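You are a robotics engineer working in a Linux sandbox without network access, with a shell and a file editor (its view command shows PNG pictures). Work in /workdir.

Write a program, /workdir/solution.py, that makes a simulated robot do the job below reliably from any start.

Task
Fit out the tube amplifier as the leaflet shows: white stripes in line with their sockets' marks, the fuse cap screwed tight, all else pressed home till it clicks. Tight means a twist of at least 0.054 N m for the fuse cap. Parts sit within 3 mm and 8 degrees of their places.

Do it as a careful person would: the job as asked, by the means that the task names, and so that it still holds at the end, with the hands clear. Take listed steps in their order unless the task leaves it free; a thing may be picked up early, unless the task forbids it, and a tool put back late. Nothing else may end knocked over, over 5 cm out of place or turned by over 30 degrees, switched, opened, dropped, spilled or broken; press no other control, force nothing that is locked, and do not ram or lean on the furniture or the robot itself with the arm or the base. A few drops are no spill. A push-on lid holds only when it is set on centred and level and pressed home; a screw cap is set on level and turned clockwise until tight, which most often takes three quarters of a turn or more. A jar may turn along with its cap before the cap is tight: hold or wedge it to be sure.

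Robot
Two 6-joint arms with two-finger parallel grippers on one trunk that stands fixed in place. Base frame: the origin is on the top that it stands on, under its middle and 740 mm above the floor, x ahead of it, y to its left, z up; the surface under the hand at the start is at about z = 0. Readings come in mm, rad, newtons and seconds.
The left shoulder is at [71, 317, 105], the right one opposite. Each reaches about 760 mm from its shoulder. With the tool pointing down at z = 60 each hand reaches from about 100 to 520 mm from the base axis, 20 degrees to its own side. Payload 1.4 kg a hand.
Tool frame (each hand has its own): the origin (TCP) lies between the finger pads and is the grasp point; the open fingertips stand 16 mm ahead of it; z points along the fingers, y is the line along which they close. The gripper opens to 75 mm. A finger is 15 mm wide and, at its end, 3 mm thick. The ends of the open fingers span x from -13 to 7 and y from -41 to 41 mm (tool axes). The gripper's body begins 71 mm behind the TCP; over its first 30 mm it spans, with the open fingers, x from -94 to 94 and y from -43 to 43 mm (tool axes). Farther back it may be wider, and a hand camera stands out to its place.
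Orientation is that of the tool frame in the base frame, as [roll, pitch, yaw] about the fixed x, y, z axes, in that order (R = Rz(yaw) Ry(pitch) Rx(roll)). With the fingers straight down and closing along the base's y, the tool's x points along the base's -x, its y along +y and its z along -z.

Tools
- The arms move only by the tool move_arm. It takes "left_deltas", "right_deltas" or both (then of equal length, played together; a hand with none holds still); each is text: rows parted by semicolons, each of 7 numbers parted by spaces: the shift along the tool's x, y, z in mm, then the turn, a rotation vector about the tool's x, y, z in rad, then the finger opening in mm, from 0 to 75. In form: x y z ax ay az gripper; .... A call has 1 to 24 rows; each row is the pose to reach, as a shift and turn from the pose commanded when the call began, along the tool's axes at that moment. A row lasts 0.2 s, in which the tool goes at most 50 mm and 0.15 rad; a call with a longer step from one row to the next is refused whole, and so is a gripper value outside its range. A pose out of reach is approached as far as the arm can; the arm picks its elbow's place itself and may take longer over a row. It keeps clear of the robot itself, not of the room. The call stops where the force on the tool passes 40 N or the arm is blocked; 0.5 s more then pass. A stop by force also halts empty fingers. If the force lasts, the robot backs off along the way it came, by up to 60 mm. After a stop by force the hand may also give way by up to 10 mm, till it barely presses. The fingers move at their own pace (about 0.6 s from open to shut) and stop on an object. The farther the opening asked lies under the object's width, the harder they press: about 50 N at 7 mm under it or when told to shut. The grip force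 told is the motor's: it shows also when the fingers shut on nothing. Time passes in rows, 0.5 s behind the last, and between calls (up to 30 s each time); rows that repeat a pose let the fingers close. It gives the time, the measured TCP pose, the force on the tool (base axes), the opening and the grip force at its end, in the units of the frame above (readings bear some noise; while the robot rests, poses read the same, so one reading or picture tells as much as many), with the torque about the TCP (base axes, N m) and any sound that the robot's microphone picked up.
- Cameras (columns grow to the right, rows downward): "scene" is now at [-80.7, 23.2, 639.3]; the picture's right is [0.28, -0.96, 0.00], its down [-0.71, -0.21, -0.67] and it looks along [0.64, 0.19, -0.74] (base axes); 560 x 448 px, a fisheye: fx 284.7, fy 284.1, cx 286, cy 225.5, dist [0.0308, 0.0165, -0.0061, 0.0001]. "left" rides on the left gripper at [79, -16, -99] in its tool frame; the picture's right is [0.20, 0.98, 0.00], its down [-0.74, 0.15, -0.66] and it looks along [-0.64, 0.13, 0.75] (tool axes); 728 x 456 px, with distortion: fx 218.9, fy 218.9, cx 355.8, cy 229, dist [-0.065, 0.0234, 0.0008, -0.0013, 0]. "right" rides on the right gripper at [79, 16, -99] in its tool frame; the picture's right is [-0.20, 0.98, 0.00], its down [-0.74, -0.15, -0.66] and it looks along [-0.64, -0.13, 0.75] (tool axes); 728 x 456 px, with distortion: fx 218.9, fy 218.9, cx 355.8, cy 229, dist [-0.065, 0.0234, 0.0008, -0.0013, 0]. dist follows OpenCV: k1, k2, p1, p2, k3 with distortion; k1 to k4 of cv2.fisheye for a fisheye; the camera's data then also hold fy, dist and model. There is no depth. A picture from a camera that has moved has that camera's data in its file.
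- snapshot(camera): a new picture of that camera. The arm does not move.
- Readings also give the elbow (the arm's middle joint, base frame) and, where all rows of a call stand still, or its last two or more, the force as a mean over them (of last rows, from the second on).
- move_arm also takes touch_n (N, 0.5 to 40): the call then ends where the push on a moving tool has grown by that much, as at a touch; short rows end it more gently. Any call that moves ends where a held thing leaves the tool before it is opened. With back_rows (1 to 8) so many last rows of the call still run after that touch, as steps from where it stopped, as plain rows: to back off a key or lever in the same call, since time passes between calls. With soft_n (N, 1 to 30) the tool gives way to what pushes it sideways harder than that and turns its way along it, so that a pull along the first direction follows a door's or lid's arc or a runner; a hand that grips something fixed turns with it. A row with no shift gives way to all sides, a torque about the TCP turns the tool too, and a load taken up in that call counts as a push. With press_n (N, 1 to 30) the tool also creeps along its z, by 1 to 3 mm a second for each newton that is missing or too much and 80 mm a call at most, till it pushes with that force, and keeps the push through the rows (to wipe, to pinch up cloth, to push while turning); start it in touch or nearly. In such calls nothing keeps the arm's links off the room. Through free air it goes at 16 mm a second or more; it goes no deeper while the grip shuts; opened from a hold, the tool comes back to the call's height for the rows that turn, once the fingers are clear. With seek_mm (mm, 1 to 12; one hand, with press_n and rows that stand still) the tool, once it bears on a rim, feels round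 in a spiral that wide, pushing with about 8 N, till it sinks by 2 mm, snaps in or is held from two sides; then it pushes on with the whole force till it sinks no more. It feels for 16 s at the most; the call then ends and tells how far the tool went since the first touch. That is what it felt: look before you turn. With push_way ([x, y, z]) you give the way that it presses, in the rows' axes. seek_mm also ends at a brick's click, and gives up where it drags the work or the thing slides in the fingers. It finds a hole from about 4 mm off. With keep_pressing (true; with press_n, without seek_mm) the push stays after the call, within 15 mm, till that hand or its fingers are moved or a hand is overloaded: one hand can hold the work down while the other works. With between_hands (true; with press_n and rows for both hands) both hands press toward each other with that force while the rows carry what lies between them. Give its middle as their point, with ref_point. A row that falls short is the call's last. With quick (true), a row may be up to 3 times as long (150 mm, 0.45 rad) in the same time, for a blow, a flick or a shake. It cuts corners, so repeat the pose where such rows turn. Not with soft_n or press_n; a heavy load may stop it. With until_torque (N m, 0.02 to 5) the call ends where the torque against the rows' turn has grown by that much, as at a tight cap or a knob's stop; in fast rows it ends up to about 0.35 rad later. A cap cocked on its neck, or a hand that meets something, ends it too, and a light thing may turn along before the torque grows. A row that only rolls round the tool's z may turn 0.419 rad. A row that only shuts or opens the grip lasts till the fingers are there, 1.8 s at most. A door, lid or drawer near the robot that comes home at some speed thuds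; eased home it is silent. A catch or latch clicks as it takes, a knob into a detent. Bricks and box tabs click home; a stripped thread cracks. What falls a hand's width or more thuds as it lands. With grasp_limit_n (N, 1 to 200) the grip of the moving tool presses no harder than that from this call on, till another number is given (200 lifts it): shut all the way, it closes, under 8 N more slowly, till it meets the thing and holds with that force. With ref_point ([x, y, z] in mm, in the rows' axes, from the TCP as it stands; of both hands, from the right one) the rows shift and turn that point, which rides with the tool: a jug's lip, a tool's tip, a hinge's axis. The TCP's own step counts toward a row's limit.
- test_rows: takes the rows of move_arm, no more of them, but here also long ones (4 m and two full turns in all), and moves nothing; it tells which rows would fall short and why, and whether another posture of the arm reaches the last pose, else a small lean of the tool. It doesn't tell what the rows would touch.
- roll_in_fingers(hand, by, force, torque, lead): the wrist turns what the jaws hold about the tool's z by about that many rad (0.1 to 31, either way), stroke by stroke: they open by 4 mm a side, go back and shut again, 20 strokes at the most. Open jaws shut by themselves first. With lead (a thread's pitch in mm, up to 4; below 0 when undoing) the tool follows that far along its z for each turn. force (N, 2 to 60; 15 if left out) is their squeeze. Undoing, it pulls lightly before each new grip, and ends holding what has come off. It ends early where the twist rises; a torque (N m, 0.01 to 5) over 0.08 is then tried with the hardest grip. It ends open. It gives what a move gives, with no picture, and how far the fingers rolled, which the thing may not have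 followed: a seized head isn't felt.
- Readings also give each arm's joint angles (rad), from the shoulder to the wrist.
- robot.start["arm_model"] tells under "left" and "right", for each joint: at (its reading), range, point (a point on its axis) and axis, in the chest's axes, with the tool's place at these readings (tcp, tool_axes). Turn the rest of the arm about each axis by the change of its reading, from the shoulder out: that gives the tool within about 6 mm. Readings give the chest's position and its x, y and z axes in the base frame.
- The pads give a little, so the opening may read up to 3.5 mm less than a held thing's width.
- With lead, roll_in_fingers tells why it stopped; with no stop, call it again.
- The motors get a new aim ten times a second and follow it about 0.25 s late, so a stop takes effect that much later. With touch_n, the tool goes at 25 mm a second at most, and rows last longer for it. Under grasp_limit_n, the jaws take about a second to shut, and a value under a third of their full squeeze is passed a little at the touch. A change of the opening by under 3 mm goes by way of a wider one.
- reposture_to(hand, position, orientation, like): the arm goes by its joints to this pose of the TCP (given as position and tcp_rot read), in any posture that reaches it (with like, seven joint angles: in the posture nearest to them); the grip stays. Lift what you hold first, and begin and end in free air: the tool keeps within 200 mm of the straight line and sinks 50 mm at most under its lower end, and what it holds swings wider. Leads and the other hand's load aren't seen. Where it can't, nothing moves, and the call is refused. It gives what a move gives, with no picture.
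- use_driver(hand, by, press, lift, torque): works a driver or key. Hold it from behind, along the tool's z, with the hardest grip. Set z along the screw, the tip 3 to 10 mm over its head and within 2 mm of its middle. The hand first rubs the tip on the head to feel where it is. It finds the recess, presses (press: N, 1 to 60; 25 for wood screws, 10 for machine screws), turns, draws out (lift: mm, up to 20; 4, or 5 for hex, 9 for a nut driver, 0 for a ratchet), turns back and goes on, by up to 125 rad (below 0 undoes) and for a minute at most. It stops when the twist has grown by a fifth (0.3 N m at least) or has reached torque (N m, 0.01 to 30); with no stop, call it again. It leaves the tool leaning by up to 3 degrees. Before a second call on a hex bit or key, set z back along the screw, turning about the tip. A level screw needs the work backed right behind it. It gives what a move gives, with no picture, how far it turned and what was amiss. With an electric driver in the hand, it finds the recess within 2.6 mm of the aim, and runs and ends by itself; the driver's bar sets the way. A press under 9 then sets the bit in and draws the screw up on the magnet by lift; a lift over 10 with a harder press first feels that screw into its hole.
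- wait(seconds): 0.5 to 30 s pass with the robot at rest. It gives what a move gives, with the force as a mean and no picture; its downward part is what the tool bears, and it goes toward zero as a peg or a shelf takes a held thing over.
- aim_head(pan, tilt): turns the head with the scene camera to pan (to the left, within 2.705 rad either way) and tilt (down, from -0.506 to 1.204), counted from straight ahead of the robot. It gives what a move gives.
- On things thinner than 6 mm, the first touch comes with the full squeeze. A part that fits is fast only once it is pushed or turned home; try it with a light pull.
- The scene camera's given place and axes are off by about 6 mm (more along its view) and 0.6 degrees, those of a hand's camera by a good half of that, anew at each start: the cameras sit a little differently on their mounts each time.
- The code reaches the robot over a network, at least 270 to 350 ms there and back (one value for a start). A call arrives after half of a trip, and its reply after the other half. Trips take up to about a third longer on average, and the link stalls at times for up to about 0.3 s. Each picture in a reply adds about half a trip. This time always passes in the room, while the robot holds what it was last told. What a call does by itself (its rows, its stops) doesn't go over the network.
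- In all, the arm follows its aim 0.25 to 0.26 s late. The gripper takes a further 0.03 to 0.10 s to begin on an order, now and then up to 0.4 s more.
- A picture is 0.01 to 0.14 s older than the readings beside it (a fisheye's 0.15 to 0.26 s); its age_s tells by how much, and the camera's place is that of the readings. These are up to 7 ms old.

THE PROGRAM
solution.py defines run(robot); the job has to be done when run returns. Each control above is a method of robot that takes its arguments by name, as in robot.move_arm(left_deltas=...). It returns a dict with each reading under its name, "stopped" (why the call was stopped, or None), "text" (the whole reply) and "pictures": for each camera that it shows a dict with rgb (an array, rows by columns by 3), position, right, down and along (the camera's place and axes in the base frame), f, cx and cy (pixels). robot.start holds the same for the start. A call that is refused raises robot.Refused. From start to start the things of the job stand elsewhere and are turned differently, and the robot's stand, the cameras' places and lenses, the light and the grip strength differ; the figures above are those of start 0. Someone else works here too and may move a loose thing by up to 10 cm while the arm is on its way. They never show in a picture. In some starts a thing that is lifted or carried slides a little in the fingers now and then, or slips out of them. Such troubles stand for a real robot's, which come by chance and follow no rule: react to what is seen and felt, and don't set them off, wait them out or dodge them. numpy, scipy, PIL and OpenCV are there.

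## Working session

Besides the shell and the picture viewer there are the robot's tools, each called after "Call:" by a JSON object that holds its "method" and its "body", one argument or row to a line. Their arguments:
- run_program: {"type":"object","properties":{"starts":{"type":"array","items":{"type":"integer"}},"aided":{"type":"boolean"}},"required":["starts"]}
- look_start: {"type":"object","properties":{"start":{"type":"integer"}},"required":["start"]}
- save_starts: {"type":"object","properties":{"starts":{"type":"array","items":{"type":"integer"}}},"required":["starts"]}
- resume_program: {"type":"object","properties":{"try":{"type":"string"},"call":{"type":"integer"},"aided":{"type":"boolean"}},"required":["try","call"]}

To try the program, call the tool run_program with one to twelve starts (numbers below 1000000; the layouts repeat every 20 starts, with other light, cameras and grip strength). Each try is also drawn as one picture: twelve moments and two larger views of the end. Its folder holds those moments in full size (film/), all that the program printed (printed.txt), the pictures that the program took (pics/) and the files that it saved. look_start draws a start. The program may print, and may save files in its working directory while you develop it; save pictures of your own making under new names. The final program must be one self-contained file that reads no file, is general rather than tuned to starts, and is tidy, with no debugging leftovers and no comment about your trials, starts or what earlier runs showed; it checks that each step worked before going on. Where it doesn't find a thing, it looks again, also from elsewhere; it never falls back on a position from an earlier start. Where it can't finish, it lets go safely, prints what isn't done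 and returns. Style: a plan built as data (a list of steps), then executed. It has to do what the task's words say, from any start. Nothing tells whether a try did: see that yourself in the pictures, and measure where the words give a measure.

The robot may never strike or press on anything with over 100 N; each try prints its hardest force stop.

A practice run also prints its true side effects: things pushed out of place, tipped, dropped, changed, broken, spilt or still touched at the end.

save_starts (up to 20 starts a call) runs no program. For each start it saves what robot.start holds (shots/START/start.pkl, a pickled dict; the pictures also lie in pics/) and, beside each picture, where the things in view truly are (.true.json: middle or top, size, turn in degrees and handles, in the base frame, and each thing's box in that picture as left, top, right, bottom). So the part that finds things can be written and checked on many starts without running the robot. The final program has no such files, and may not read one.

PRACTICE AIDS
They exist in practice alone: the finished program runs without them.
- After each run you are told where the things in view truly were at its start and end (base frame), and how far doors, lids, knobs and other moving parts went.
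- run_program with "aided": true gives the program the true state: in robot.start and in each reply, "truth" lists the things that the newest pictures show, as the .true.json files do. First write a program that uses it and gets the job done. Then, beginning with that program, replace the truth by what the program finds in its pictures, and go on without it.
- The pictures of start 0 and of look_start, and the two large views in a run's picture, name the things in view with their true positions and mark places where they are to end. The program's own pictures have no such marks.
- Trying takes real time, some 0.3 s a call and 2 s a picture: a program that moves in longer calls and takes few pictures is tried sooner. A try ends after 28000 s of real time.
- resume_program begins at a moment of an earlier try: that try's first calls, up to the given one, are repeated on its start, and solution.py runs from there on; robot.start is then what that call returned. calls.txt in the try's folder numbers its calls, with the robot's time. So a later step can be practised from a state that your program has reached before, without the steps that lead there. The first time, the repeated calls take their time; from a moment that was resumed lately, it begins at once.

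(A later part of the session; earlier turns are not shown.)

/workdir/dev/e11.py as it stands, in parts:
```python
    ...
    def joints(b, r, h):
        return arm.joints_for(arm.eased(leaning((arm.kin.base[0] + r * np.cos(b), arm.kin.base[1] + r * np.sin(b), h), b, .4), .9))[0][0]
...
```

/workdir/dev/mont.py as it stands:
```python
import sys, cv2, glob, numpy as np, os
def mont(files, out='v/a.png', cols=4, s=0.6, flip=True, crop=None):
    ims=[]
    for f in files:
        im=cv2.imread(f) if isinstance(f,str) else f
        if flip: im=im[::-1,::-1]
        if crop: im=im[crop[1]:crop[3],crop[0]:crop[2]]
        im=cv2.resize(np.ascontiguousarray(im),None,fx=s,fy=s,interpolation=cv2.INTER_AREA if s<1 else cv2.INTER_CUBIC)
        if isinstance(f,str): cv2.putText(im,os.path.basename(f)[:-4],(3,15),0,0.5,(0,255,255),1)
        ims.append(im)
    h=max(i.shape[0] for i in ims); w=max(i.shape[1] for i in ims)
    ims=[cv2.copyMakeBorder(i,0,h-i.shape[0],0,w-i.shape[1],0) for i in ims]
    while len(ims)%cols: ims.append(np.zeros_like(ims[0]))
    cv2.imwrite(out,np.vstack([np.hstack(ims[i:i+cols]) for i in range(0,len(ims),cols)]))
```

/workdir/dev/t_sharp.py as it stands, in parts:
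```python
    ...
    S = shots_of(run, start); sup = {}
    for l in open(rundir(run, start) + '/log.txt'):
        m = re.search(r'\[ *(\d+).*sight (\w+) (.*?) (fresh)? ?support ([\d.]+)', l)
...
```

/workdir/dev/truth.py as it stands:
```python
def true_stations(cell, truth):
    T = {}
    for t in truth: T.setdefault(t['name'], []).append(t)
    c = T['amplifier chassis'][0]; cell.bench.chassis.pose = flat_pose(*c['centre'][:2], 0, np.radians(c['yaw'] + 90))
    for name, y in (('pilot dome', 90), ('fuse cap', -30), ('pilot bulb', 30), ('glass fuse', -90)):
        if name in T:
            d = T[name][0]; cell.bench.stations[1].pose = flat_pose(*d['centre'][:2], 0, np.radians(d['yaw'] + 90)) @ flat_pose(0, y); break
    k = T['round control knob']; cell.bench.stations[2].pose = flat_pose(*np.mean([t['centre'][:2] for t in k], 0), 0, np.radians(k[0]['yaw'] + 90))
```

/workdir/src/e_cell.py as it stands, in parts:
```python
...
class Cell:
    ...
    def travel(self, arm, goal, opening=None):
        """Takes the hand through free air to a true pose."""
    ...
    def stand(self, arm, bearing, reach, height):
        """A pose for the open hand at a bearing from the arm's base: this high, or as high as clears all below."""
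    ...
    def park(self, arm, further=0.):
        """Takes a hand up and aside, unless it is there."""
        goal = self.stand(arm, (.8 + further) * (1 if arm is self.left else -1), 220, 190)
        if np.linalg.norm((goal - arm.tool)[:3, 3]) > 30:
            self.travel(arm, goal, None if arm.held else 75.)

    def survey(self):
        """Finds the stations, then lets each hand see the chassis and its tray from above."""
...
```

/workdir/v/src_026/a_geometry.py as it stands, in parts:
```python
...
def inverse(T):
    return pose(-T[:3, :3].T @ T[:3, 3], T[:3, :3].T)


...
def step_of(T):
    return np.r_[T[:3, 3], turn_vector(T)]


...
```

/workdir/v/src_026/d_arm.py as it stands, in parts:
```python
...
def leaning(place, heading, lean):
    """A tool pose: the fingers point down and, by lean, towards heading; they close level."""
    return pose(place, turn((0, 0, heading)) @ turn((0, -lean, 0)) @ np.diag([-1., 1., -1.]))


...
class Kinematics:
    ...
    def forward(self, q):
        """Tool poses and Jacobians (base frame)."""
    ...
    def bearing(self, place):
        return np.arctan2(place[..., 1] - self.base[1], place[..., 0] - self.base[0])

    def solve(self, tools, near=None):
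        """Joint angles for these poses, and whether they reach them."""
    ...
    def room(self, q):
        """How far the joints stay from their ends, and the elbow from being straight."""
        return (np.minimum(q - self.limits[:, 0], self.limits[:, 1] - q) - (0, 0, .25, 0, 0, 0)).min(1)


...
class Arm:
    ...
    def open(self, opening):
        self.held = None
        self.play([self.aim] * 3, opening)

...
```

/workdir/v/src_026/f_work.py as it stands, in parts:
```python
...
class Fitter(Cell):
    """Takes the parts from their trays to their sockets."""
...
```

View /workdir/runs/027_start2009/film.png

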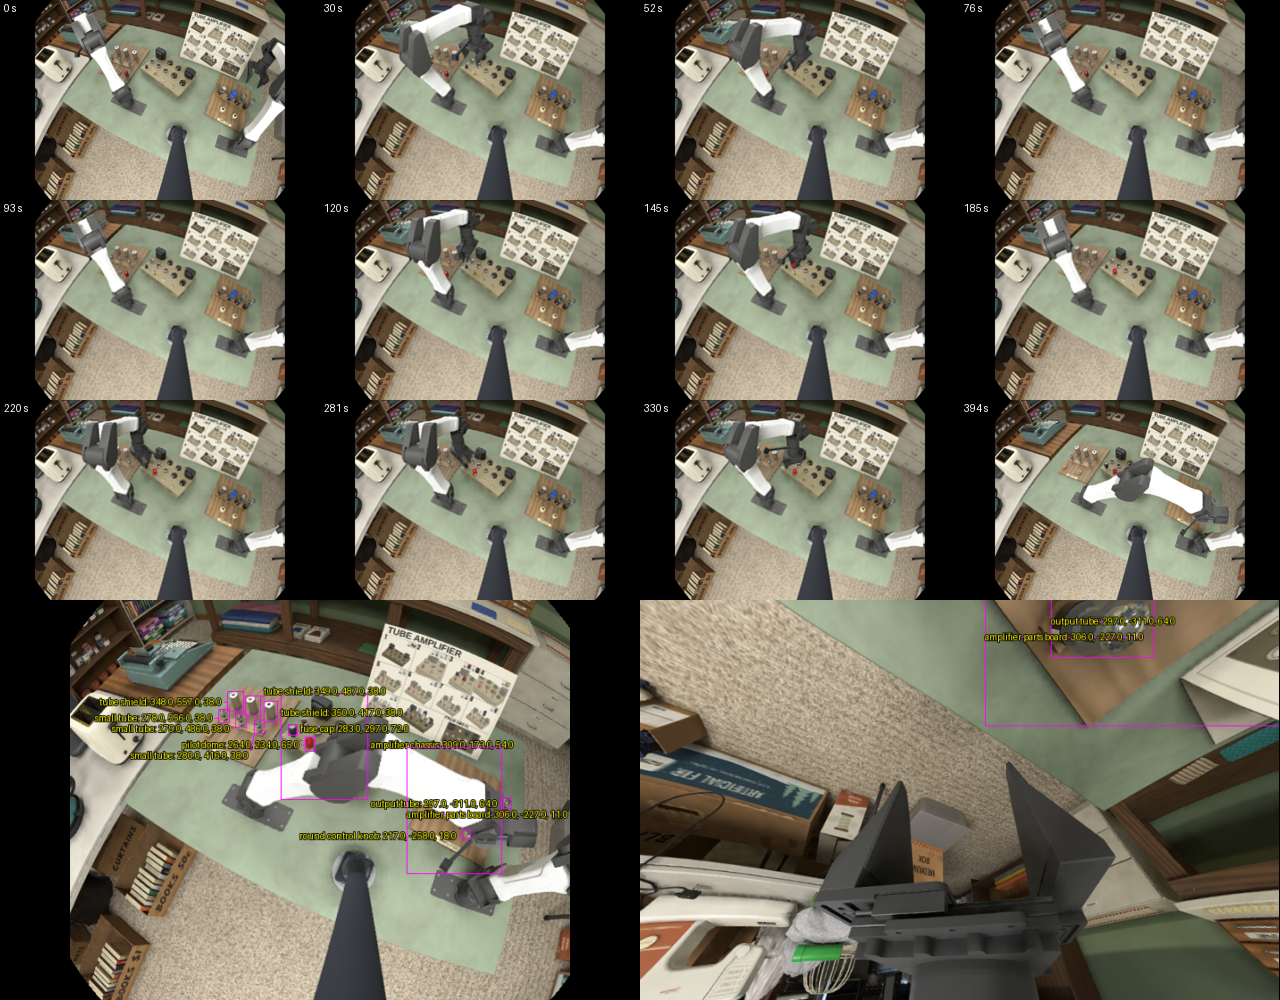

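```bash
cd /workdir && ls runs/027_start2009 runs/027_start2009/pics | head -100; sed -n 160,202p runs/027_start2009/calls.txt | cut -c1-330
```

```text
runs/027_start2009:
calls.txt
film
film.png
pics
printed.txt
solution.py

runs/027_start2009/pics:
000_left.json
000_left.png
000_right.json
000_right.png
000_scene.json
000_scene.png
006_left.json
006_left.png
009_left.json
009_left.png
012_right.json
012_right.png
015_right.json
015_right.png
019_left.json
019_left.png
022_left.json
022_left.png
024_left.json
024_left.png
028_left.json
028_left.png
031_left.json
031_left.png
043_left.json
043_left.png
047_left.json
047_left.png
050_left.json
050_left.png
055_left.json
055_left.png
059_left.json
059_left.png
063_left.json
063_left.png
066_left.json
066_left.png
076_left.json
076_left.png
080_left.json
080_left.png
082_left.json
082_left.png
086_left.json
086_left.png
090_left.json
090_left.png
092_left.json
092_left.png
094_left.json
094_left.png
102_left.json
102_left.png
105_left.json
105_left.png
108_left.json
108_left.png
112_left.json
112_left.png
116_left.json
116_left.png
118_left.json
118_left.png
121_left.json
121_left.png
137_left.json
137_left.png
155_left.json
155_left.png
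173_left.json
173_left.png
191_left.json
191_left.png
207_left.json
207_left.png
216_left.json
216_left.png
221_left.json
221_left.png
222_left.json
222_left.png
225_left.json
225_left.png
160 320.1 s move_arm
161 321.6 s move_arm
162 323.0 s move_arm
163 324.5 s move_arm
164 325.9 s move_arm
165 327.4 s move_arm
166 328.8 s move_arm
167 330.3 s move_arm
168 331.9 s move_arm
169 333.6 s move_arm
170 339.2 s move_arm
171 340.9 s move_arm
172 341.2 s snapshot
173 344.4 s move_arm
174 347.0 s move_arm
175 349.1 s move_arm
176 350.5 s move_arm
177 352.2 s move_arm
178 353.6 s move_arm
179 355.7 s move_arm
180 356.0 s snapshot
181 362.7 s move_arm
182 367.9 s move_arm
183 369.6 s move_arm
184 369.9 s snapshot
185 370.8 s snapshot
186 373.5 s move_arm
187 375.2 s move_arm
188 375.5 s snapshot
189 379.7 s move_arm
190 381.9 s move_arm
191 383.6 s reposture_to
192 384.9 s move_arm
193 386.5 s move_arm
194 387.6 s move_arm
195 388.6 s move_arm
196 389.7 s move_arm
197 390.7 s move_arm
198 391.8 s move_arm
199 392.9 s reposture_to
200 394.1 s move_arm
```

View /workdir/runs/027_start2008/film.png

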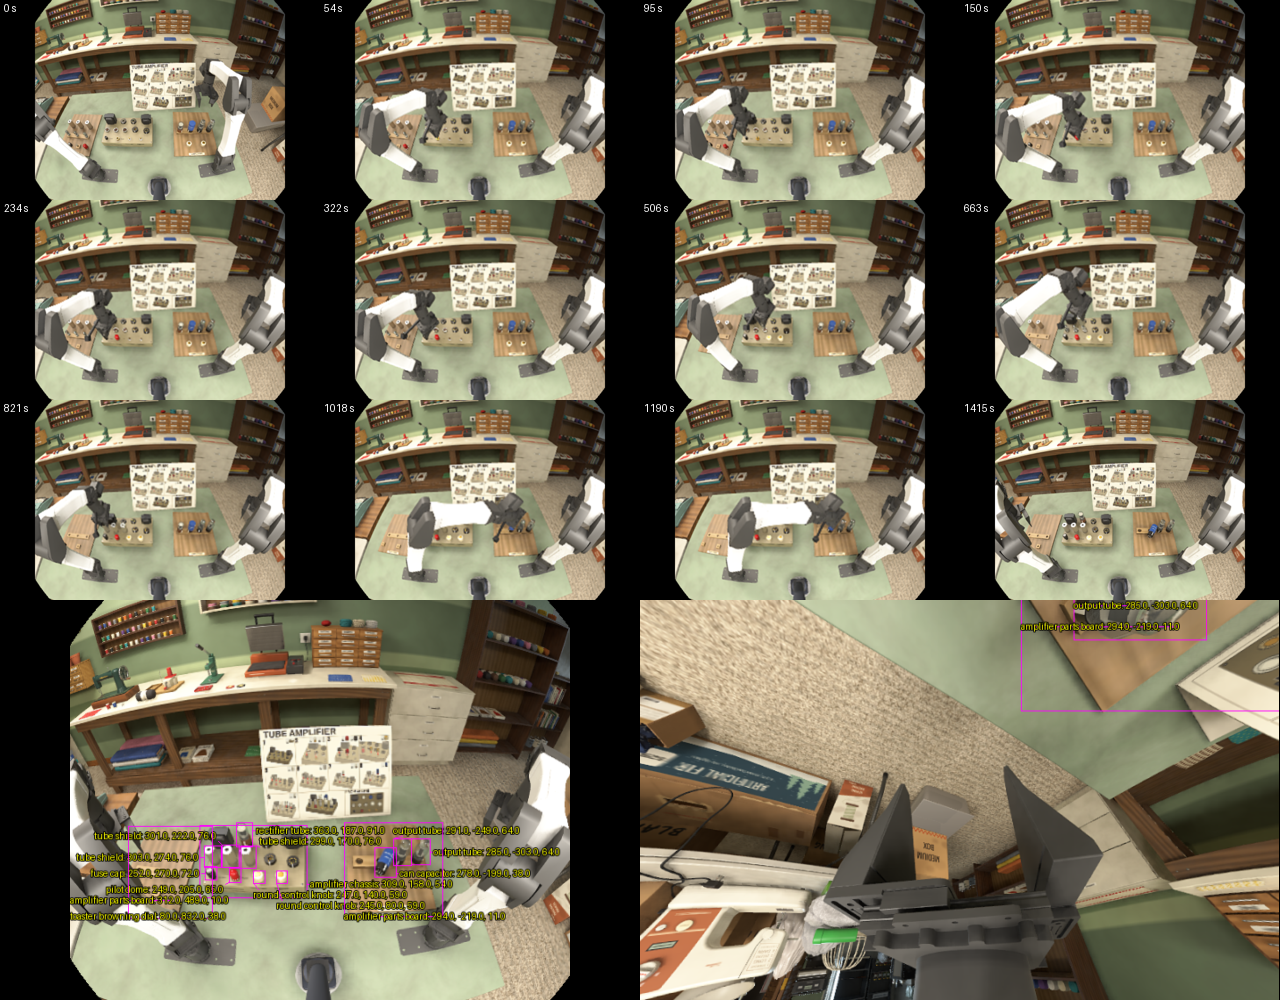

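```bash
cd /workdir && ls runs/027_start2008/pics | grep png | tail -90 | tr '\n' ' '; echo; cat dev/lib.py; cat dev/debug.py; cat dev/mk.sh
```

```text
387_left.png 389_left.png 392_left.png 396_left.png 398_left.png 403_left.png 406_left.png 417_left.png 421_left.png 423_left.png 426_left.png 429_left.png 431_left.png 435_left.png 437_left.png 447_left.png 450_left.png 452_left.png 455_left.png 458_left.png 463_left.png 470_left.png 473_left.png 475_left.png 480_left.png 484_left.png 488_left.png 492_left.png 496_left.png 500_left.png 504_left.png 509_left.png 513_left.png 518_left.png 522_left.png 526_left.png 531_left.png 535_left.png 539_left.png 543_left.png 547_left.png 551_left.png 556_left.png 560_left.png 564_left.png 568_left.png 572_left.png 576_left.png 580_left.png 585_left.png 589_left.png 593_left.png 597_left.png 601_left.png 605_left.png 609_left.png 614_left.png 618_left.png 622_left.png 626_left.png 630_left.png 634_left.png 639_left.png 644_left.png 648_left.png 651_left.png 656_left.png 659_left.png 664_left.png 668_left.png 672_left.png 676_left.png 681_left.png 683_left.png 686_left.png 688_left.png 697_left.png 698_left.png 701_left.png 703_left.png 704_left.png 707_left.png 709_left.png 711_left.png 714_left.png 715_left.png 717_left.png 719_left.png 721_left.png 723_left.png 
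import pickle, glob, json, sys, os, time
for f in sorted(glob.glob('/workdir/src/[a-y]_*.py')): exec(open(f).read())
exec(open('/workdir/dev/mont.py').read())
np.set_printoptions(precision=2,suppress=True,linewidth=200)
def deg(s): return np.r_[s[:3], np.degrees(s[3:])]
def readpose(r,h): return pose(r[h+'_position'],Rotation.from_euler('xyz',r[h+'_tcp_rot']).as_matrix())
def start_of(n): return pickle.load(open(f'/workdir/shots/{n%20}/start.pkl','rb'))
def load(run, start=""):
    d=glob.glob(f'/workdir/runs/{run:03d}_*{start}')[0]
    return pickle.load(open(d+'/log.pkl','rb'))
def draw(pic, outlines, s=3, box=None, flip=True, gamma=.8, pad=10):
    im=np.clip((pic.rgb[...,::-1]/255.)**gamma*255,0,255).astype(np.uint8)
    if box is None:
        P=np.vstack([o[0] for o in outlines]); box=(max(0,int(P[:,0].min())-pad),max(0,int(P[:,1].min())-pad),min(pic.width,int(P[:,0].max())+pad),min(pic.height,int(P[:,1].max())+pad))
    im=cv2.resize(im[box[1]:box[3],box[0]:box[2]],None,fx=s,fy=s,interpolation=cv2.INTER_CUBIC)
    for P,w in outlines:
        w=np.ones(len(P)) if w is None else w
        for p,ww in zip(P,w):
            q=((p-box[:2]+.5)*s-.5)*16
            cv2.circle(im,(int(q[0]),int(q[1])),14,(0,255,0) if ww>.35 else (255,0,255),-1,cv2.LINE_AA,4)
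    return np.ascontiguousarray(im[::-1,::-1]) if flip else im

def rundir(run, start): return '/workdir/runs/%03d_start%d' % (run, start)
def shots_of(run, start): return {s['n']: s for s in pickle.load(open(rundir(run, start) + '/log.pkl', 'rb'))[1]}
def picture_of(run, start, s, cover=True):
    d = rundir(run, start); ns = [int(l.split()[0]) for l in open(d + '/calls.txt') if 'snapshot' in l]
    fs = sorted((f for f in os.listdir(d + '/pics') if f.endswith('.png') and not f.startswith('000_')), key=lambda f: int(f.split('_')[0]))
    f = d + '/pics/' + fs[ns.index(s['n'])][:-4]
    d = json.load(open(f + '.json')); d['rgb'] = cv2.imread(f + '.png')[..., ::-1].copy(); p = Picture(d)
    if cover:
        for points in fingers(s['width']) + [PALM]: p.cover(apply(inverse(s['mount']), points), 2)
    return p
class Stub: pass
def restore(run, start, s):
    """A Fitter in the state of a logged picture."""
    r = Stub(); r.start = start_of(start); F = Fitter(r); arm = F.left if s['hand'] == 'left' else F.right
    for st, T in zip(F.bench.stations, s['stations']): st.pose = T
    for name, (st, T) in s['parts'].items():
        p = F.bench.parts[name]; p.pose = T; p.seat = st and (p.socket if st == 'chassis' else p.store)
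    arm.mount, arm.mount_known, arm.width, arm.joints, arm.offsets = s['mount'], True, s['width'], s['joints'], s['offsets']
    arm.local = inverse(arm.modelled()) @ s['tool']; arm.held = s['held'] and F.bench.parts[s['held']]; arm.hold, arm.taken = s['hold'], s['taken']
    return F, arm, picture_of(run, start, s)
def label(im, text):
    cv2.putText(im, text, (3, 14), 0, .45, (0, 255, 255), 1); return im


# ---- development only
import pickle, time, traceback
np.set_printoptions(precision=2, suppress=True, linewidth=220)
SHOTS, CALLS, LINES, SLIDES = [], [], [], []
def deg(s): return np.r_[s[:3], np.degrees(s[3:])]
def say(*a):
    LINES.append('[%4d %6.1f] ' % (SPY.n, SPY.t) + ' '.join(str(x) for x in a))
def save():
    open('log.txt', 'w').write('\n'.join(LINES) + '\n'); pickle.dump((CALLS, SHOTS), open('log.pkl', 'wb'))
class Spy:
    def __init__(s, robot): s.r = robot; s.start = robot.start; s.Refused = robot.Refused; s.n = 0; s.t = 0; s.truth = None
    def __getattr__(s, name):
        f = getattr(s.r, name)
        def call(**kw):
            try: r = f(**kw)
            except s.Refused as e:
                say('   REFUSED', name, e); raise
            s.n += 1; s.t = r.get('time', s.t); s.last = r
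            CALLS.append((s.n, name, {k: v for k, v in kw.items()}, {k: v for k, v in r.items() if k not in ('pictures', 'text', 'truth')}))
            if r.get('pictures'): s.truth = r.get('truth')
            known = ('left_', 'right_', 'chest', 'head pan', 'time', 'left joints', 'right joints', 'taken')
            extra = [l for l in r['text'].split('\n') if not l.startswith(known)]
            if extra or r['stopped']: say('   <%s>' % name, r['stopped'], '|', ' | '.join(extra))
            return r
        return call
def hook(cls, name, before=None, after=None):
    f = getattr(cls, name)
    def g(self, *a, **k):
        state = before(self, *a, **k) if before else None
        try: r = f(self, *a, **k)
        except Trouble as e:
            say('   TROUBLE in', name, ':', e); raise
        if after: after(self, state, r, *a, **k)
        return r
    setattr(cls, name, g)
def hl(T): return 'heading %.0f lean %.0f' % (np.degrees(heading_of(T)), np.degrees(np.arccos(-T[2, 2])))
def shot(cell, arm, picture, **more):
    if not hasattr(picture, 'shot'):
        picture.shot = dict(n=SPY.n, hand=arm.name, truth=SPY.truth); SHOTS.append(picture.shot)
    picture.shot.update(mount=arm.mount.copy(), width=arm.width, tool=arm.tool, joints=arm.joints.copy(), held=arm.held and arm.held.name, hold=arm.hold, taken=arm.taken, offsets=arm.offsets,
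                        stations=[s.pose for s in cell.bench.stations], parts={p.name: (p.station and p.station.name, p.pose) for p in cell.bench.parts.values()}, **more)
def _sight(c, before, f, arm, station, picture, but=()):
    before, fresh = before
    say('   sight', arm.name, station.name, 'fresh' * fresh, 'support %.2f n %d' % (f.support, f.count) if f else 'FAILED', deg(step_of(inverse(before) @ inverse(station.pose) @ arm.tool)))
    shot(c, arm, picture, station=station.name, but=[p.name for p in but], before=before)
hook(Cell, 'sight', lambda c, arm, station, *a, **k: (inverse(station.pose) @ arm.tool, arm.travelled), _sight)
def _fit_part(c, _, r, arm, picture, part, at, root, start=None):
    if arm.held is part: SLIDES.append('%.2f/%d' % (r[0].support, r[0].count))
    else: say('      fit_part', part.name, 'support %.2f n %d' % (r[0].support, r[0].count), deg(step_of(inverse(at) @ r[1])))
    shot(c, arm, picture); picture.shot.setdefault('fits', []).append((part.name, at, r[1], r[0].support))
hook(Cell, 'fit_part', None, _fit_part)
def truth_line(c, arm):
    if not SPY.truth or not arm.held: return ''
    T = {}
    ch = [t for t in SPY.truth if t['name'] == 'amplifier chassis']
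    if not ch: return ''
    C = flat_pose(*ch[0]['centre'][:2], 0, np.radians(ch[0]['yaw'] + 90))
    mine = inverse(c.bench.chassis.pose) @ arm.tool @ arm.hold; mid = apply(mine, arm.held.kind.height / 2 * UP)
    t = min(SPY.truth, key=lambda t: np.linalg.norm(apply(inverse(C), t['centre']) - mid))
    return '| truth %s minus mine %s tilt %s/%.1f yaw %.0f/%.0f' % (t['name'], apply(inverse(C), t['centre']) - mid, t['tilt'], np.degrees(tilt_of(mine)), np.degrees(wrap(np.radians(t['yaw'] - ch[0]['yaw']))), np.degrees(yaw_of(mine)))
def _hold(c, before, f, arm, picture):
    mine = inverse(arm.held.socket.in_base()) @ arm.tool @ arm.hold
    say('      slides', ' '.join(SLIDES), 'SLID' * int(abs((inverse(before[1]) @ arm.taken)[2, 3]) > .01)); SLIDES.clear(); before = before[0]
    say('   hold step', deg(step_of(inverse(before) @ arm.hold)), 'foot', mine[:3, 3], truth_line(c, arm)); shot(c, arm, picture)
hook(Cell, 'see_hold', lambda c, arm, p: (arm.hold, arm.taken), _hold)
hook(Cell, 'locate', None, lambda c, _, r, s, p: say('locate', s.name, r, s.pose[:2, 3], round(np.degrees(yaw_of(s.pose)), 1)))
hook(Cell, 'find', None, lambda c, _, r, arm, pic, part, *a, **k: say('   FIND', part.name, r, part.pose[:3, 3]))
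hook(Cell, 'travel', lambda c, arm, goal, *a, **k: say('  travel', arm.name, goal[:3, 3].round(), hl(goal)))
hook(Arm, 'approach', None, lambda a, _, r, goal, *x, **k: say('   approach miss', (a.tool - goal)[:3, 3], 'sag', a.sag * 1000))
hook(Arm, 'find_mount', None, lambda a, _, r, p: say('   mount', a.name, a.mount_known, a.mount[:3, 3]))
hook(Arm, 'shut', None, lambda a, _, r, f: say('   shut: width', a.width, 'force', SPY.last[a.name + '_grip_force']))
hook(Fitter, 'take', lambda c, part: say('TAKE', part.name))
hook(Fitter, 'insert', lambda c, arm, seat, *a, **k: say('INSERT', arm.held.name, 'BACK' * (seat is arm.held.store)))
hook(Fitter, 'inspect', lambda c, part: say('LEAVE', part.name))
SINKING = []
def _sink_end(c, _, r, arm, seat, *a, **k):
    SINKING.clear(); say('  SINK', arm.held.name if arm.held else 'fuse cap', r)
hook(Fitter, 'sink', lambda c, arm, part, *a, **k: SINKING.append((c, part)), _sink_end)
hook(Fitter, 'turn_cap', lambda c, arm, part, *a, **k: SINKING.append((c, part)), _sink_end)
hook(Fitter, 'recover', lambda c, part, trouble, regrip: (SINKING.clear(), say('RECOVER', part.name, trouble, regrip)))
_stripe = stripe_angle
def stripe_angle(picture, view):
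    a = _stripe(picture, view); eye = inverse(view)[:3, 3]
    say('      stripe', a and round(np.degrees(a), 1), 'seen from %.0f' % np.degrees(wrap(np.arctan2(eye[1], eye[0]) - np.pi))); return a
def _play(arm, _, r, aims, *a, **k):
    if SINKING:
        part = SINKING[0][1]
        mine = inverse(part.in_base()) @ arm.tool @ arm.hold
        say('      rows', len(aims), 'foot', deg(step_of(mine)), 'F', SPY.last[arm.name + '_ft_force'], 'Tz', arm.twist, 'w', arm.width)
hook(Arm, 'play', None, _play)
def _init(c, _, r, robot):
    global CELL; CELL = c
hook(Cell, '__init__', None, _init)
_run = run
def run(robot):
    global SPY
    SPY = Spy(robot)
    try: _run(SPY)
    except Exception:
        say(traceback.format_exc()); print(traceback.format_exc()[-400:])
    say('END cpu %.0f' % time.process_time()); print('ended at', SPY.n, SPY.t); save()
#!/bin/bash
# dev/mk.sh experiment.py : builds solution.py for an experiment
cd /workdir; cat src/[a-y]_*.py dev/debug.py "$@" > solution.py; python3 -m py_compile solution.py
```

```bash
cd /workdir && cat dev/mont.py; python3 - <<'E'
import cv2, numpy as np
exec(open('/workdir/dev/mont.py').read())
ims=[]
for n in (463,470,473,475,480,484,488,492,496,500,504,509,513,518,522,526):
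    im=cv2.imread(f'runs/027_start2008/pics/{n}_left.png')[::-1,::-1]
    im=np.ascontiguousarray(im[60:400,180:560]); cv2.putText(im,str(n),(3,14),0,.5,(0,255,255),1); ims.append(im)
rows=[np.hstack(ims[i:i+4]) for i in range(0,16,4)]
cv2.imwrite('v/a.png',np.vstack(rows))
E
```

```text
import sys, cv2, glob, numpy as np, os
def mont(files, out='v/a.png', cols=4, s=0.6, flip=True, crop=None):
    ims=[]
    for f in files:
        im=cv2.imread(f) if isinstance(f,str) else f
        if flip: im=im[::-1,::-1]
        if crop: im=im[crop[1]:crop[3],crop[0]:crop[2]]
        im=cv2.resize(np.ascontiguousarray(im),None,fx=s,fy=s,interpolation=cv2.INTER_AREA if s<1 else cv2.INTER_CUBIC)
        if isinstance(f,str): cv2.putText(im,os.path.basename(f)[:-4],(3,15),0,0.5,(0,255,255),1)
        ims.append(im)
    h=max(i.shape[0] for i in ims); w=max(i.shape[1] for i in ims)
    ims=[cv2.copyMakeBorder(i,0,h-i.shape[0],0,w-i.shape[1],0) for i in ims]
    while len(ims)%cols: ims.append(np.zeros_like(ims[0]))
    cv2.imwrite(out,np.vstack([np.hstack(ims[i:i+cols]) for i in range(0,len(ims),cols)]))
```

View /workdir/v/a.png

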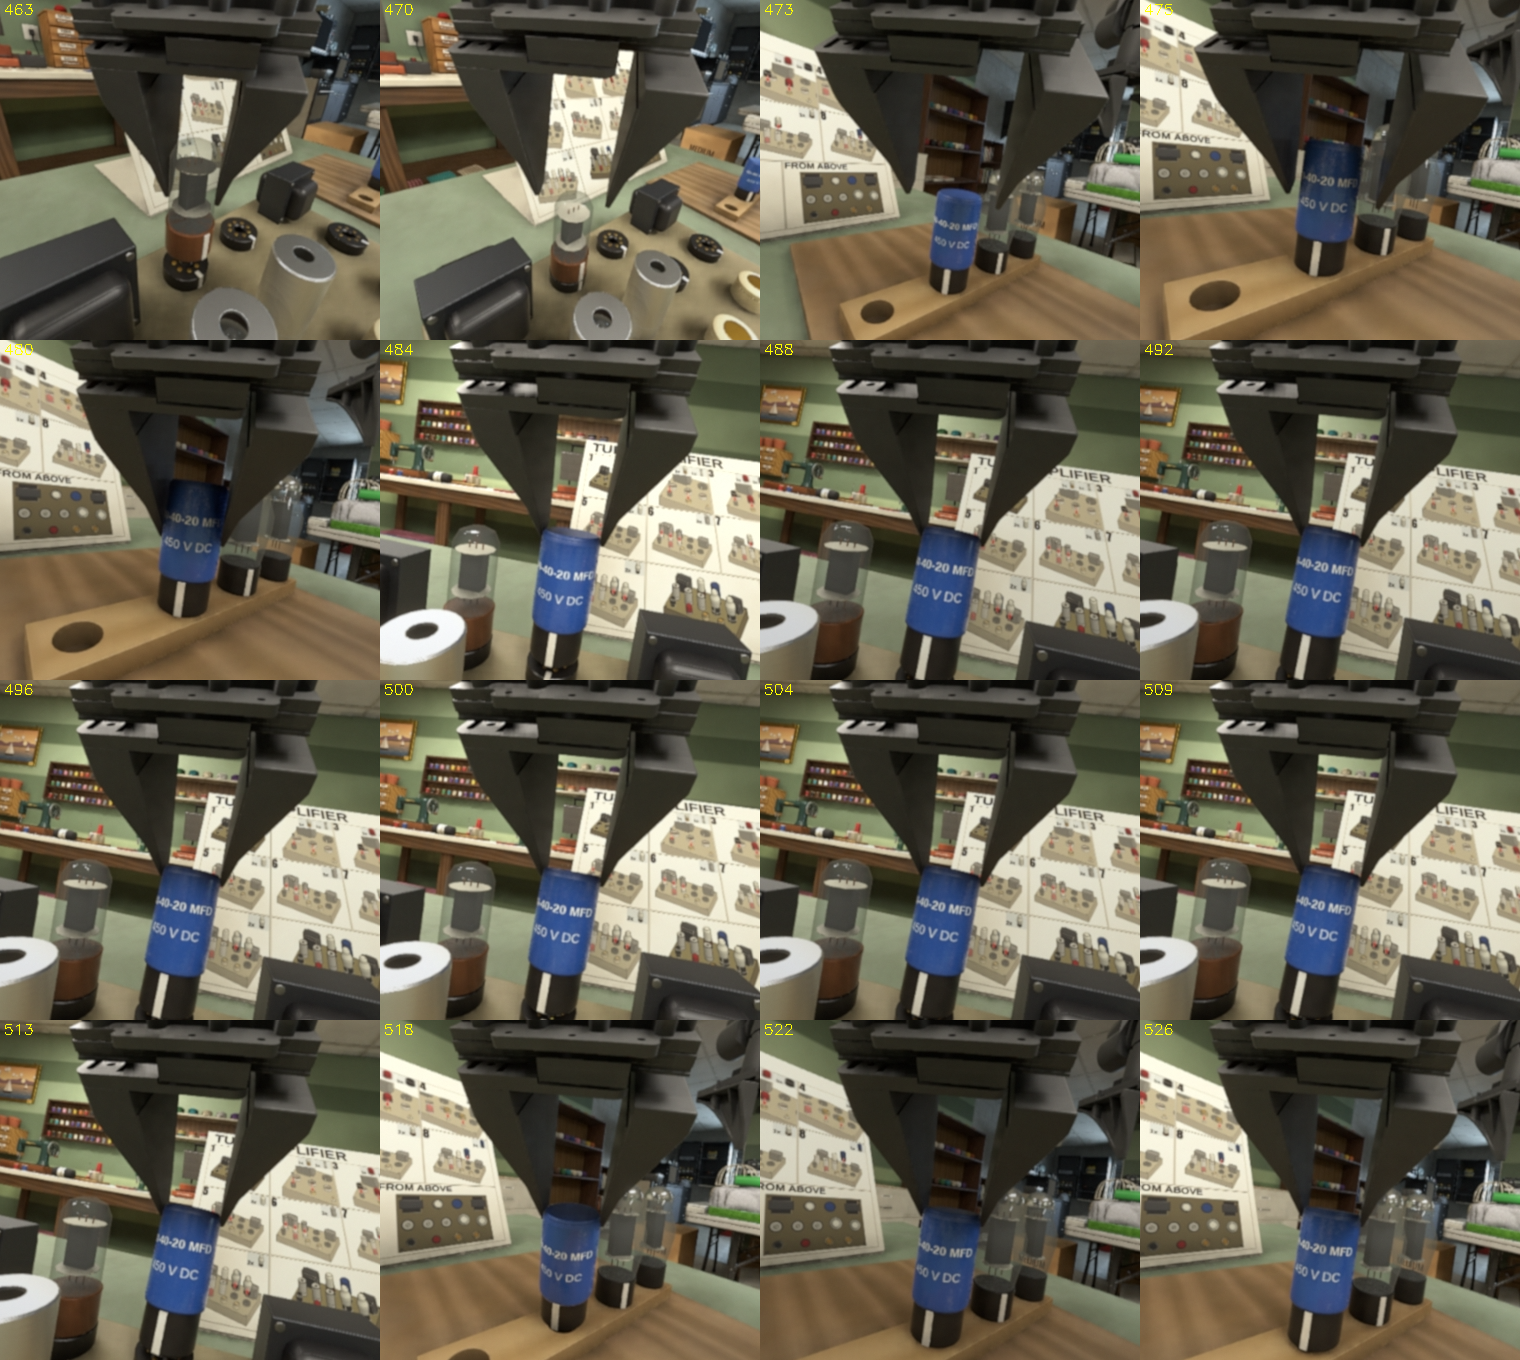

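```bash
cd /workdir && cp solution.py v/solution_027.py && cat > solution.py <<'E'
import numpy as np
def run(robot):
    print(robot.start['text'])
    print(robot.start['stopped'])
    for name, rows in (('back', '0 0 -10 0 0 0 44; 0 0 -20 0 0 0 44'), ('x+', '10 0 0 0 0 0 44; 20 0 0 0 0 0 44'), ('x-', '-10 0 0 0 0 0 44; -20 0 0 0 0 0 44'), ('y+', '0 10 0 0 0 0 44; 0 20 0 0 0 0 44'), ('y-', '0 -10 0 0 0 0 44; 0 -20 0 0 0 0 44'), ('none', '0 0 0 0 0 0 44')):
        r = robot.test_rows(left_deltas=rows)
        print(name, r['text'][:600])
E
```

```text
(no output)
```

Call:
{"method": "resume_program", "body": {
  "try": "027_start2009",
  "call": 190
}}

```text
start 2009: the program ran to its end; ended at 384 s after 6 calls; force stops 0; side effects: none; picture: runs/028_start2009/film.png
truly, at the start (base frame, mm): amplifier chassis middle [309.0, 174.0, 54.0], turned -107.0 degrees; glass fuse middle [208.0, 575.0, 24.0], turned -90.0 degrees; pilot bulb middle [209.0, 455.0, 22.0], turned -90.0 degrees; fuse cap middle [209.0, 515.0, 20.0], turned -90.0 degrees; pilot dome middle [210.0, 395.0, 27.0], turned -90.0 degrees; round control knob middle [226.0, -178.0, 18.0], turned -96.0 degrees; round control knob middle [217.0, -258.0, 18.0], turned -96.0 degrees; small tube middle [278.0, 556.0, 38.0], turned -90.0 degrees; small tube middle [279.0, 486.0, 38.0], turned -90.0 degrees; small tube middle [280.0, 416.0, 38.0], turned -90.0 degrees; tube shield middle [348.0, 557.0, 38.0], turned -90.0 degrees; tube shield middle [349.0, 487.0, 38.0], turned -90.0 degrees; tube shield middle [350.0, 417.0, 38.0], turned -90.0 degrees; rectifier tube middle [315.0, -142.0, 54.0], turned -61.0 degrees; can capacitor middle [309.0, -202.0, 54.0], turned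 -146.0 degrees; output tube middle [303.0, -257.0, 64.0], turned -121.0 degrees
truly, at the end (base frame, mm): amplifier chassis middle [309.0, 173.0, 54.0], turned -107.0 degrees; glass fuse middle [283.0, 297.0, 62.0], turned -149.0 degrees; pilot bulb middle [264.0, 234.0, 60.0], turned -147.0 degrees; fuse cap middle [283.0, 297.0, 72.0], turned -59.0 degrees; pilot dome middle [264.0, 234.0, 65.0], turned -177.0 degrees; round control knob middle [217.0, -258.0, 18.0], turned -96.0 degrees; small tube middle [278.0, 556.0, 38.0], turned -90.0 degrees; small tube middle [279.0, 486.0, 38.0], turned -90.0 degrees; small tube middle [280.0, 416.0, 38.0], turned -90.0 degrees; tube shield middle [348.0, 557.0, 38.0], turned -90.0 degrees; tube shield middle [349.0, 487.0, 38.0], turned -90.0 degrees; tube shield middle [350.0, 417.0, 38.0], turned -90.0 degrees; output tube middle [297.0, -311.0, 64.0], turned -36.0 degrees; amplifier parts board middle [306.0, -227.0, 11.0], turned -96.0 degrees; amplifier leaflet middle [583.0, -45.0, 133.0], turned -90.0 degrees
time: 381.9
left_position: [204.3, -252.3, 89.7]
left_tcp_rot: [-3.098, 0.874, 2.688]
left_ft_force: [0.8, -3.7, -0.2]
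left_mean force: [0.56, -7.19, 0.84]
left_torque: [0.02, 0.01, -0.01]
left_grip_width: 45.5
left_grip_force: 0.0
left_joint angles: [1.456, 0.808, 0.0, 0.991, 0.731, 2.243, 0.763]
left_elbow: [84.1, 92.5, 286.7]
right_position: [230.7, -462.2, 196.0]
right_tcp_rot: [3.107, 0.189, 2.306]
right_ft_force: [-0.4, -0.2, -0.1]
right_mean force: [0.09, 0.15, 0.04]
right_torque: [0.03, 0.0, 0.0]
right_grip_width: 74.9
right_grip_force: 0.0
right_joint angles: [-0.789, -0.108, 0.0, 1.627, 1.433, 1.545, 0.047]
right_elbow: [52.2, -293.9, 365.5]
left joints allow a turn about the tool's z of: [0.0, -0.524]
chest position: [0.1, 0.0, 105.0]
chest axes: [[1.0, 0.0, 0.0], [0.0, 1.0, 0.0], [0.0, 0.0, 1.0]]
head pan, tilt: [0.417, 1.14]
None
back left hand would fall short: row 2 (row 2: the arm would meet the other arm; short by 13.0 mm and 0.0 rad; no clear posture reaches the last pose from here; it does with the tool turned by [-0.157, 0.07, -0.209] rad about the base axes)
x+ left hand would fall short: row 2 (row 2: the arm would meet the other arm; short by 7.0 mm and 0.0 rad; no clear posture reaches the last pose from here; it does with the tool turned by [-0.157, 0.07, -0.209] rad about the base axes)
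x- every row is in reach
y+ every row is in reach
y- left hand would fall short: row 1, 2 (row 1: the arm would meet the other arm; short by 4.0 mm and 0.0 rad; no clear posture reaches the last pose from here; it does with the tool turned by [-0.157, 0.07, -0.209] rad about the base axes)
none every row is in reach
```

```bash
cd /workdir && grep -l "FIND" runs/*/log.txt | wc -l; ls runs/*/log.txt | wc -l; grep -H "FIND.*True" runs/*/log.txt | sed 's/runs\///; s/\/log.txt//' | cut -c1-110 | head -50; echo; grep -H "SLID" runs/*/log.txt | sed 's/runs\///; s/\/log.txt//' | cut -c1-130 | head -40; cat dev/dry.py dev/dryall.sh
```

```text
8
54
016_start0:[  17   35.6]    FIND bulb True [-40.79 -27.88   8.1 ]
016_start0:[  20   38.9]    FIND bulb True [-43.78 -25.63   8.1 ]
016_start3:[  17   35.9]    FIND bulb True [ -2.76 -33.3   15.8 ]
016_start3:[  23   45.2]    FIND bulb True [-40.2   -8.89   8.1 ]
016_start3:[  26   48.2]    FIND bulb True [-41.83 -28.66   8.1 ]
016_start3:[  29   52.0]    FIND bulb True [ -3.71 -32.84  15.8 ]
016_start9:[  18   39.7]    FIND bulb True [-39.96 -25.74   8.1 ]
017_start13:[ 173  372.6]    FIND fuse cap True [-25.4   13.76   8.  ]
019_start29:[  55  109.3]    FIND dome True [  0.26 -59.41   8.  ]
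019_start39:[  64  126.3]    FIND dome True [ 29.16 -97.94   8.  ]
020_start108:[ 180  356.2]    FIND knob 1 True [-31.29 -18.3    8.  ]
026_start300:[ 196  419.0]    FIND shield 1 True [155.28 -70.62   8.  ]

020_start100:[ 413  850.5]       slides 0.40/145 0.41/138 0.37/137 0.26/145 0.28/155 0.27/151 0.52/157 SLID
020_start106:[ 337  685.0]       slides 0.65/184 0.73/183 0.42/195 0.41/196 0.36/206 0.36/206 0.63/184 SLID
020_start107:[ 359  704.7]       slides 0.67/182 0.64/182 0.39/194 0.39/195 0.36/197 0.33/213 0.75/181 SLID
025_start1014:[ 377  763.5]       slides 0.53/175 0.60/175 0.28/186 0.24/196 0.27/198 0.26/201 0.63/174 SLID
# dry run: kinematics only, perfect sight
exec(open('dev/lib.py').read()); exec(open('dev/truth.py').read())
import traceback, types
class Refused(Exception): pass
class Dry:
    Refused = Refused
    def __init__(s, n):
        s.start = start_of(n); s.t = 0; s.calls = 0; s.pics = 0; s.worst = (99, '')
        s.kin = {h: Kinematics(s.start['arm_model'][h], np.array(s.start['chest position'])) for h in ('left', 'right')}
        s.T = {h: readpose(s.start, h) for h in s.kin}; s.q = {h: s.kin[h].solve(s.T[h], np.array(s.start[h + '_joint angles'])[JOINTS])[0][0] for h in s.kin}
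        s.w = {h: 75. for h in s.kin}; s.what = ''; s.leaf = 1e9
    def reply(s, text=''):
        r = dict(stopped=None, text=text, time=s.t)
        for h in s.kin:
            q7 = np.zeros(7); q7[JOINTS] = s.q[h]
            r.update({h + '_position': s.T[h][:3, 3], h + '_tcp_rot': Rotation.from_matrix(s.T[h][:3, :3]).as_euler('xyz'), h + '_joint angles': q7, h + '_grip_width': s.w[h], h + '_torque': [0, 0, s.twist(h)], h + '_ft_force': [0, 0, 0]})
        return r
    def twist(s, h): return .4 if s.screwed > 14.7 else 0
    screwed = 0
    def move_arm(s, **kw):
        h = 'left' if 'left_deltas' in kw else 'right'; arm = F.left if h == 'left' else F.right
        rows = np.array([r.split() for r in kw[h + '_deltas'].split(';')], float); T0 = last = s.T[h]; s.calls += 1; s.t += .9 + .2 * len(rows); text = ''; Ts = []
        assert len(rows) <= 24
        for r in rows:
            T = T0 @ nudge(r[:6]); d = step_of(inverse(last) @ T); last = T; Ts.append(T)
            if np.linalg.norm(d[:3]) > 50 or np.linalg.norm(d[3:]) > .15 or not 0 <= r[6] <= 75: raise Refused('long row')
            q, ok = s.kin[h].solve(T, s.q[h])
            if not ok[0] or (np.minimum(q - s.kin[h].limits[:, 0], s.kin[h].limits[:, 1] - q) < -.012).any(): print('    REACH', s.what, q, ok)
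            if s.what == 'fuse cap' and r[6] == 0 and (T @ arm.hold)[2, 3] < 65 and (T @ arm.hold)[2, 3] > 55: s.screwed += abs(q[0, 5] - s.q[h][5])
            s.q[h] = q[0]
        s.T[h] = T; part = F.bench.parts.get(s.what)
        B = hand_balls(s.w[h], arm.mount[:3, 3]); g = clearance(np.array(Ts), hand_balls(min(s.w[h], max(r[6], 1)) if r[6] else s.w[h], arm.mount[:3, 3]), F.obstacles(arm, [part] if part else [])).min()
        if s.what not in ('fuse', 'bulb') and g < s.worst[0]: s.worst = (round(float(g), 1), s.what, [f.name for f in traceback.extract_stack()][-5:-2])
        s.w[h] = max(r[6], part.kind.width - 1) if r[6] == 0 else r[6]
        if arm.held and (T @ arm.hold)[2, 3] < arm.held.socket.home + 1 and (T @ arm.hold)[2, 3] > 35: text = 'heard: snap'
        return s.reply(text)
    def aim_head(s, **k): return s.reply()
def look(self, arm, station, *a, **k): R.pics += 1; R.t += .5
Cell.look = look; Cell.confirm = lambda *a, **k: True; Cell.misses = lambda *a, **k: False; Cell.see_hold = lambda c, arm, *a, **k: setattr(arm.held, 'stripe_seen', True); Cell.sight = lambda *a, **k: True
def _pic(arm): arm.mount_known = True
Arm.picture = _pic; FRICTION = FRICTION * 0
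Cell.fit_part = lambda c, arm, pic, part, at, *a, **k: (types.SimpleNamespace(support=.8, count=100), at)
for n in eval(sys.argv[1]):
    R = Dry(n); F = Fitter(R); t0 = time.time()
    Cell.locate_all = lambda c, *a: true_stations(c, json.load(open(f'shots/{n}/pics/000_scene.true.json'))['things'])
    try:
        F.survey()
        for action, name in PLAN:
            R.what = name; getattr(F, action)(F.bench.parts[name])
        for a in F.arms: F.park(a)
        print(n, 'ok', 'sim %.0f calls %d pics %d' % (R.t, R.calls, R.pics), 'worst gap', R.worst, 'cpu %.0f' % (time.time() - t0), flush=True)
    except Exception as e:
        print(n, 'FAIL', R.what, repr(e), ' < '.join('%s:%d' % (f.name, f.lineno) for f in traceback.extract_tb(e.__traceback__)[::-1]), flush=True)
#!/bin/bash
cd /workdir; export OMP_NUM_THREADS=1
python3 dev/dry.py "range(0,20,2)" > v/p0.txt 2>&1 &
python3 dev/dry.py "range(1,20,2)" > v/p1.txt 2>&1; wait; cat v/p0.txt v/p1.txt | cut -c1-260
```

```bash
cd /workdir && cat > dev/x_probe.py <<'E'

def run(robot):
    import pickle
    F = Fitter(robot); F.survey(); rng = np.random.default_rng(1); out = []
    for arm in F.arms:
        other = F.arms[arm is F.left]
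        F.park(other); F.travel(arm, F.stand(arm, -.9 if arm is F.left else .9, 380, 200), 45.)
        here = arm.kin.forward(arm.aim)[0][0]
        for centre, count, span in ((other.kin.base, 260, (90, 300)), (arm.kin.base, 200, (90, 280)), (np.array([-20, 0, 0]), 120, (60, 260))):
            k = 0
            while k < count:
                b, r = rng.uniform(-1.3, 1.3), rng.uniform(*span)
                p = np.array([centre[0] + r * np.cos(b), centre[1] + r * np.sin(b), rng.uniform(20, 160)])
                T = leaning(p, arm.kin.bearing(p) + rng.uniform(-1.8, 1.8), rng.uniform(0, 1.15))
                q, ok = arm.kin.solve(T)
                if not ok[0] or arm.kin.room(q)[0] < .05: continue
                stops = arm.kin.forward(np.linspace(arm.aim, q[0], 7)[1:])[0]
                rows = '; '.join('%.3f %.3f %.3f %.5f %.5f %.5f 45' % tuple(step_of(inverse(here) @ S)) for S in stops)
                try: text = robot.test_rows(**{arm.name + '_deltas': rows})['text']
                except robot.Refused as e: text = 'REFUSED %s' % e
                out.append((arm.name, tuple(centre), T, q[0], stops, text, other.joints.copy(), arm.mount.copy())); k += 1
    pickle.dump(out, open('probe.pkl', 'wb'))
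    print(len(out))
E
cat src/[a-y]_*.py dev/x_probe.py > solution.py
```

```text
(no output)
```

Call:
{"method": "run_program", "body": {
  "starts": [9],
  "aided": true
}}

```text
start 9: the program ran to its end; ended at 461 s after 1176 calls; force stops 0; side effects: none; picture: runs/029_start9/film.png
truly, at the start (base frame, mm): amplifier chassis middle [309.0, 174.0, 54.0], turned -107.0 degrees; glass fuse middle [208.0, 575.0, 24.0], turned -90.0 degrees; pilot bulb middle [209.0, 455.0, 22.0], turned -90.0 degrees; fuse cap middle [209.0, 515.0, 20.0], turned -90.0 degrees; pilot dome middle [210.0, 395.0, 27.0], turned -90.0 degrees; round control knob middle [226.0, -178.0, 18.0], turned -96.0 degrees; round control knob middle [217.0, -258.0, 18.0], turned -96.0 degrees; small tube middle [278.0, 556.0, 38.0], turned -90.0 degrees; small tube middle [279.0, 486.0, 38.0], turned -90.0 degrees; small tube middle [280.0, 416.0, 38.0], turned -90.0 degrees; tube shield middle [348.0, 557.0, 38.0], turned -90.0 degrees; tube shield middle [349.0, 487.0, 38.0], turned -90.0 degrees; tube shield middle [350.0, 417.0, 38.0], turned -90.0 degrees; rectifier tube middle [315.0, -142.0, 54.0], turned -61.0 degrees; can capacitor middle [309.0, -202.0, 54.0], turned -146.0 degrees; output tube middle [303.0, -257.0, 64.0], turned -121.0 degrees
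truly, at the end (base frame, mm): amplifier chassis middle [309.0, 174.0, 54.0], turned -107.0 degrees; pilot bulb middle [209.0, 455.0, 22.0], turned -90.0 degrees; fuse cap middle [209.0, 515.0, 20.0], turned -90.0 degrees; pilot dome middle [210.0, 395.0, 27.0], turned -90.0 degrees; round control knob middle [226.0, -178.0, 18.0], turned -96.0 degrees; round control knob middle [217.0, -258.0, 18.0], turned -96.0 degrees; small tube middle [278.0, 556.0, 38.0], turned -90.0 degrees; small tube middle [279.0, 486.0, 38.0], turned -90.0 degrees; small tube middle [280.0, 416.0, 38.0], turned -90.0 degrees; tube shield middle [348.0, 557.0, 38.0], turned -90.0 degrees; tube shield middle [349.0, 487.0, 38.0], turned -90.0 degrees; tube shield middle [350.0, 417.0, 38.0], turned -90.0 degrees; rectifier tube middle [315.0, -142.0, 54.0], turned -61.0 degrees; can capacitor middle [309.0, -202.0, 54.0], turned -146.0 degrees; output tube middle [303.0, -257.0, 64.0], turned -121.0 degrees; output tube middle [297.0, -311.0, 64.0], turned -36.0 degrees
1160
```

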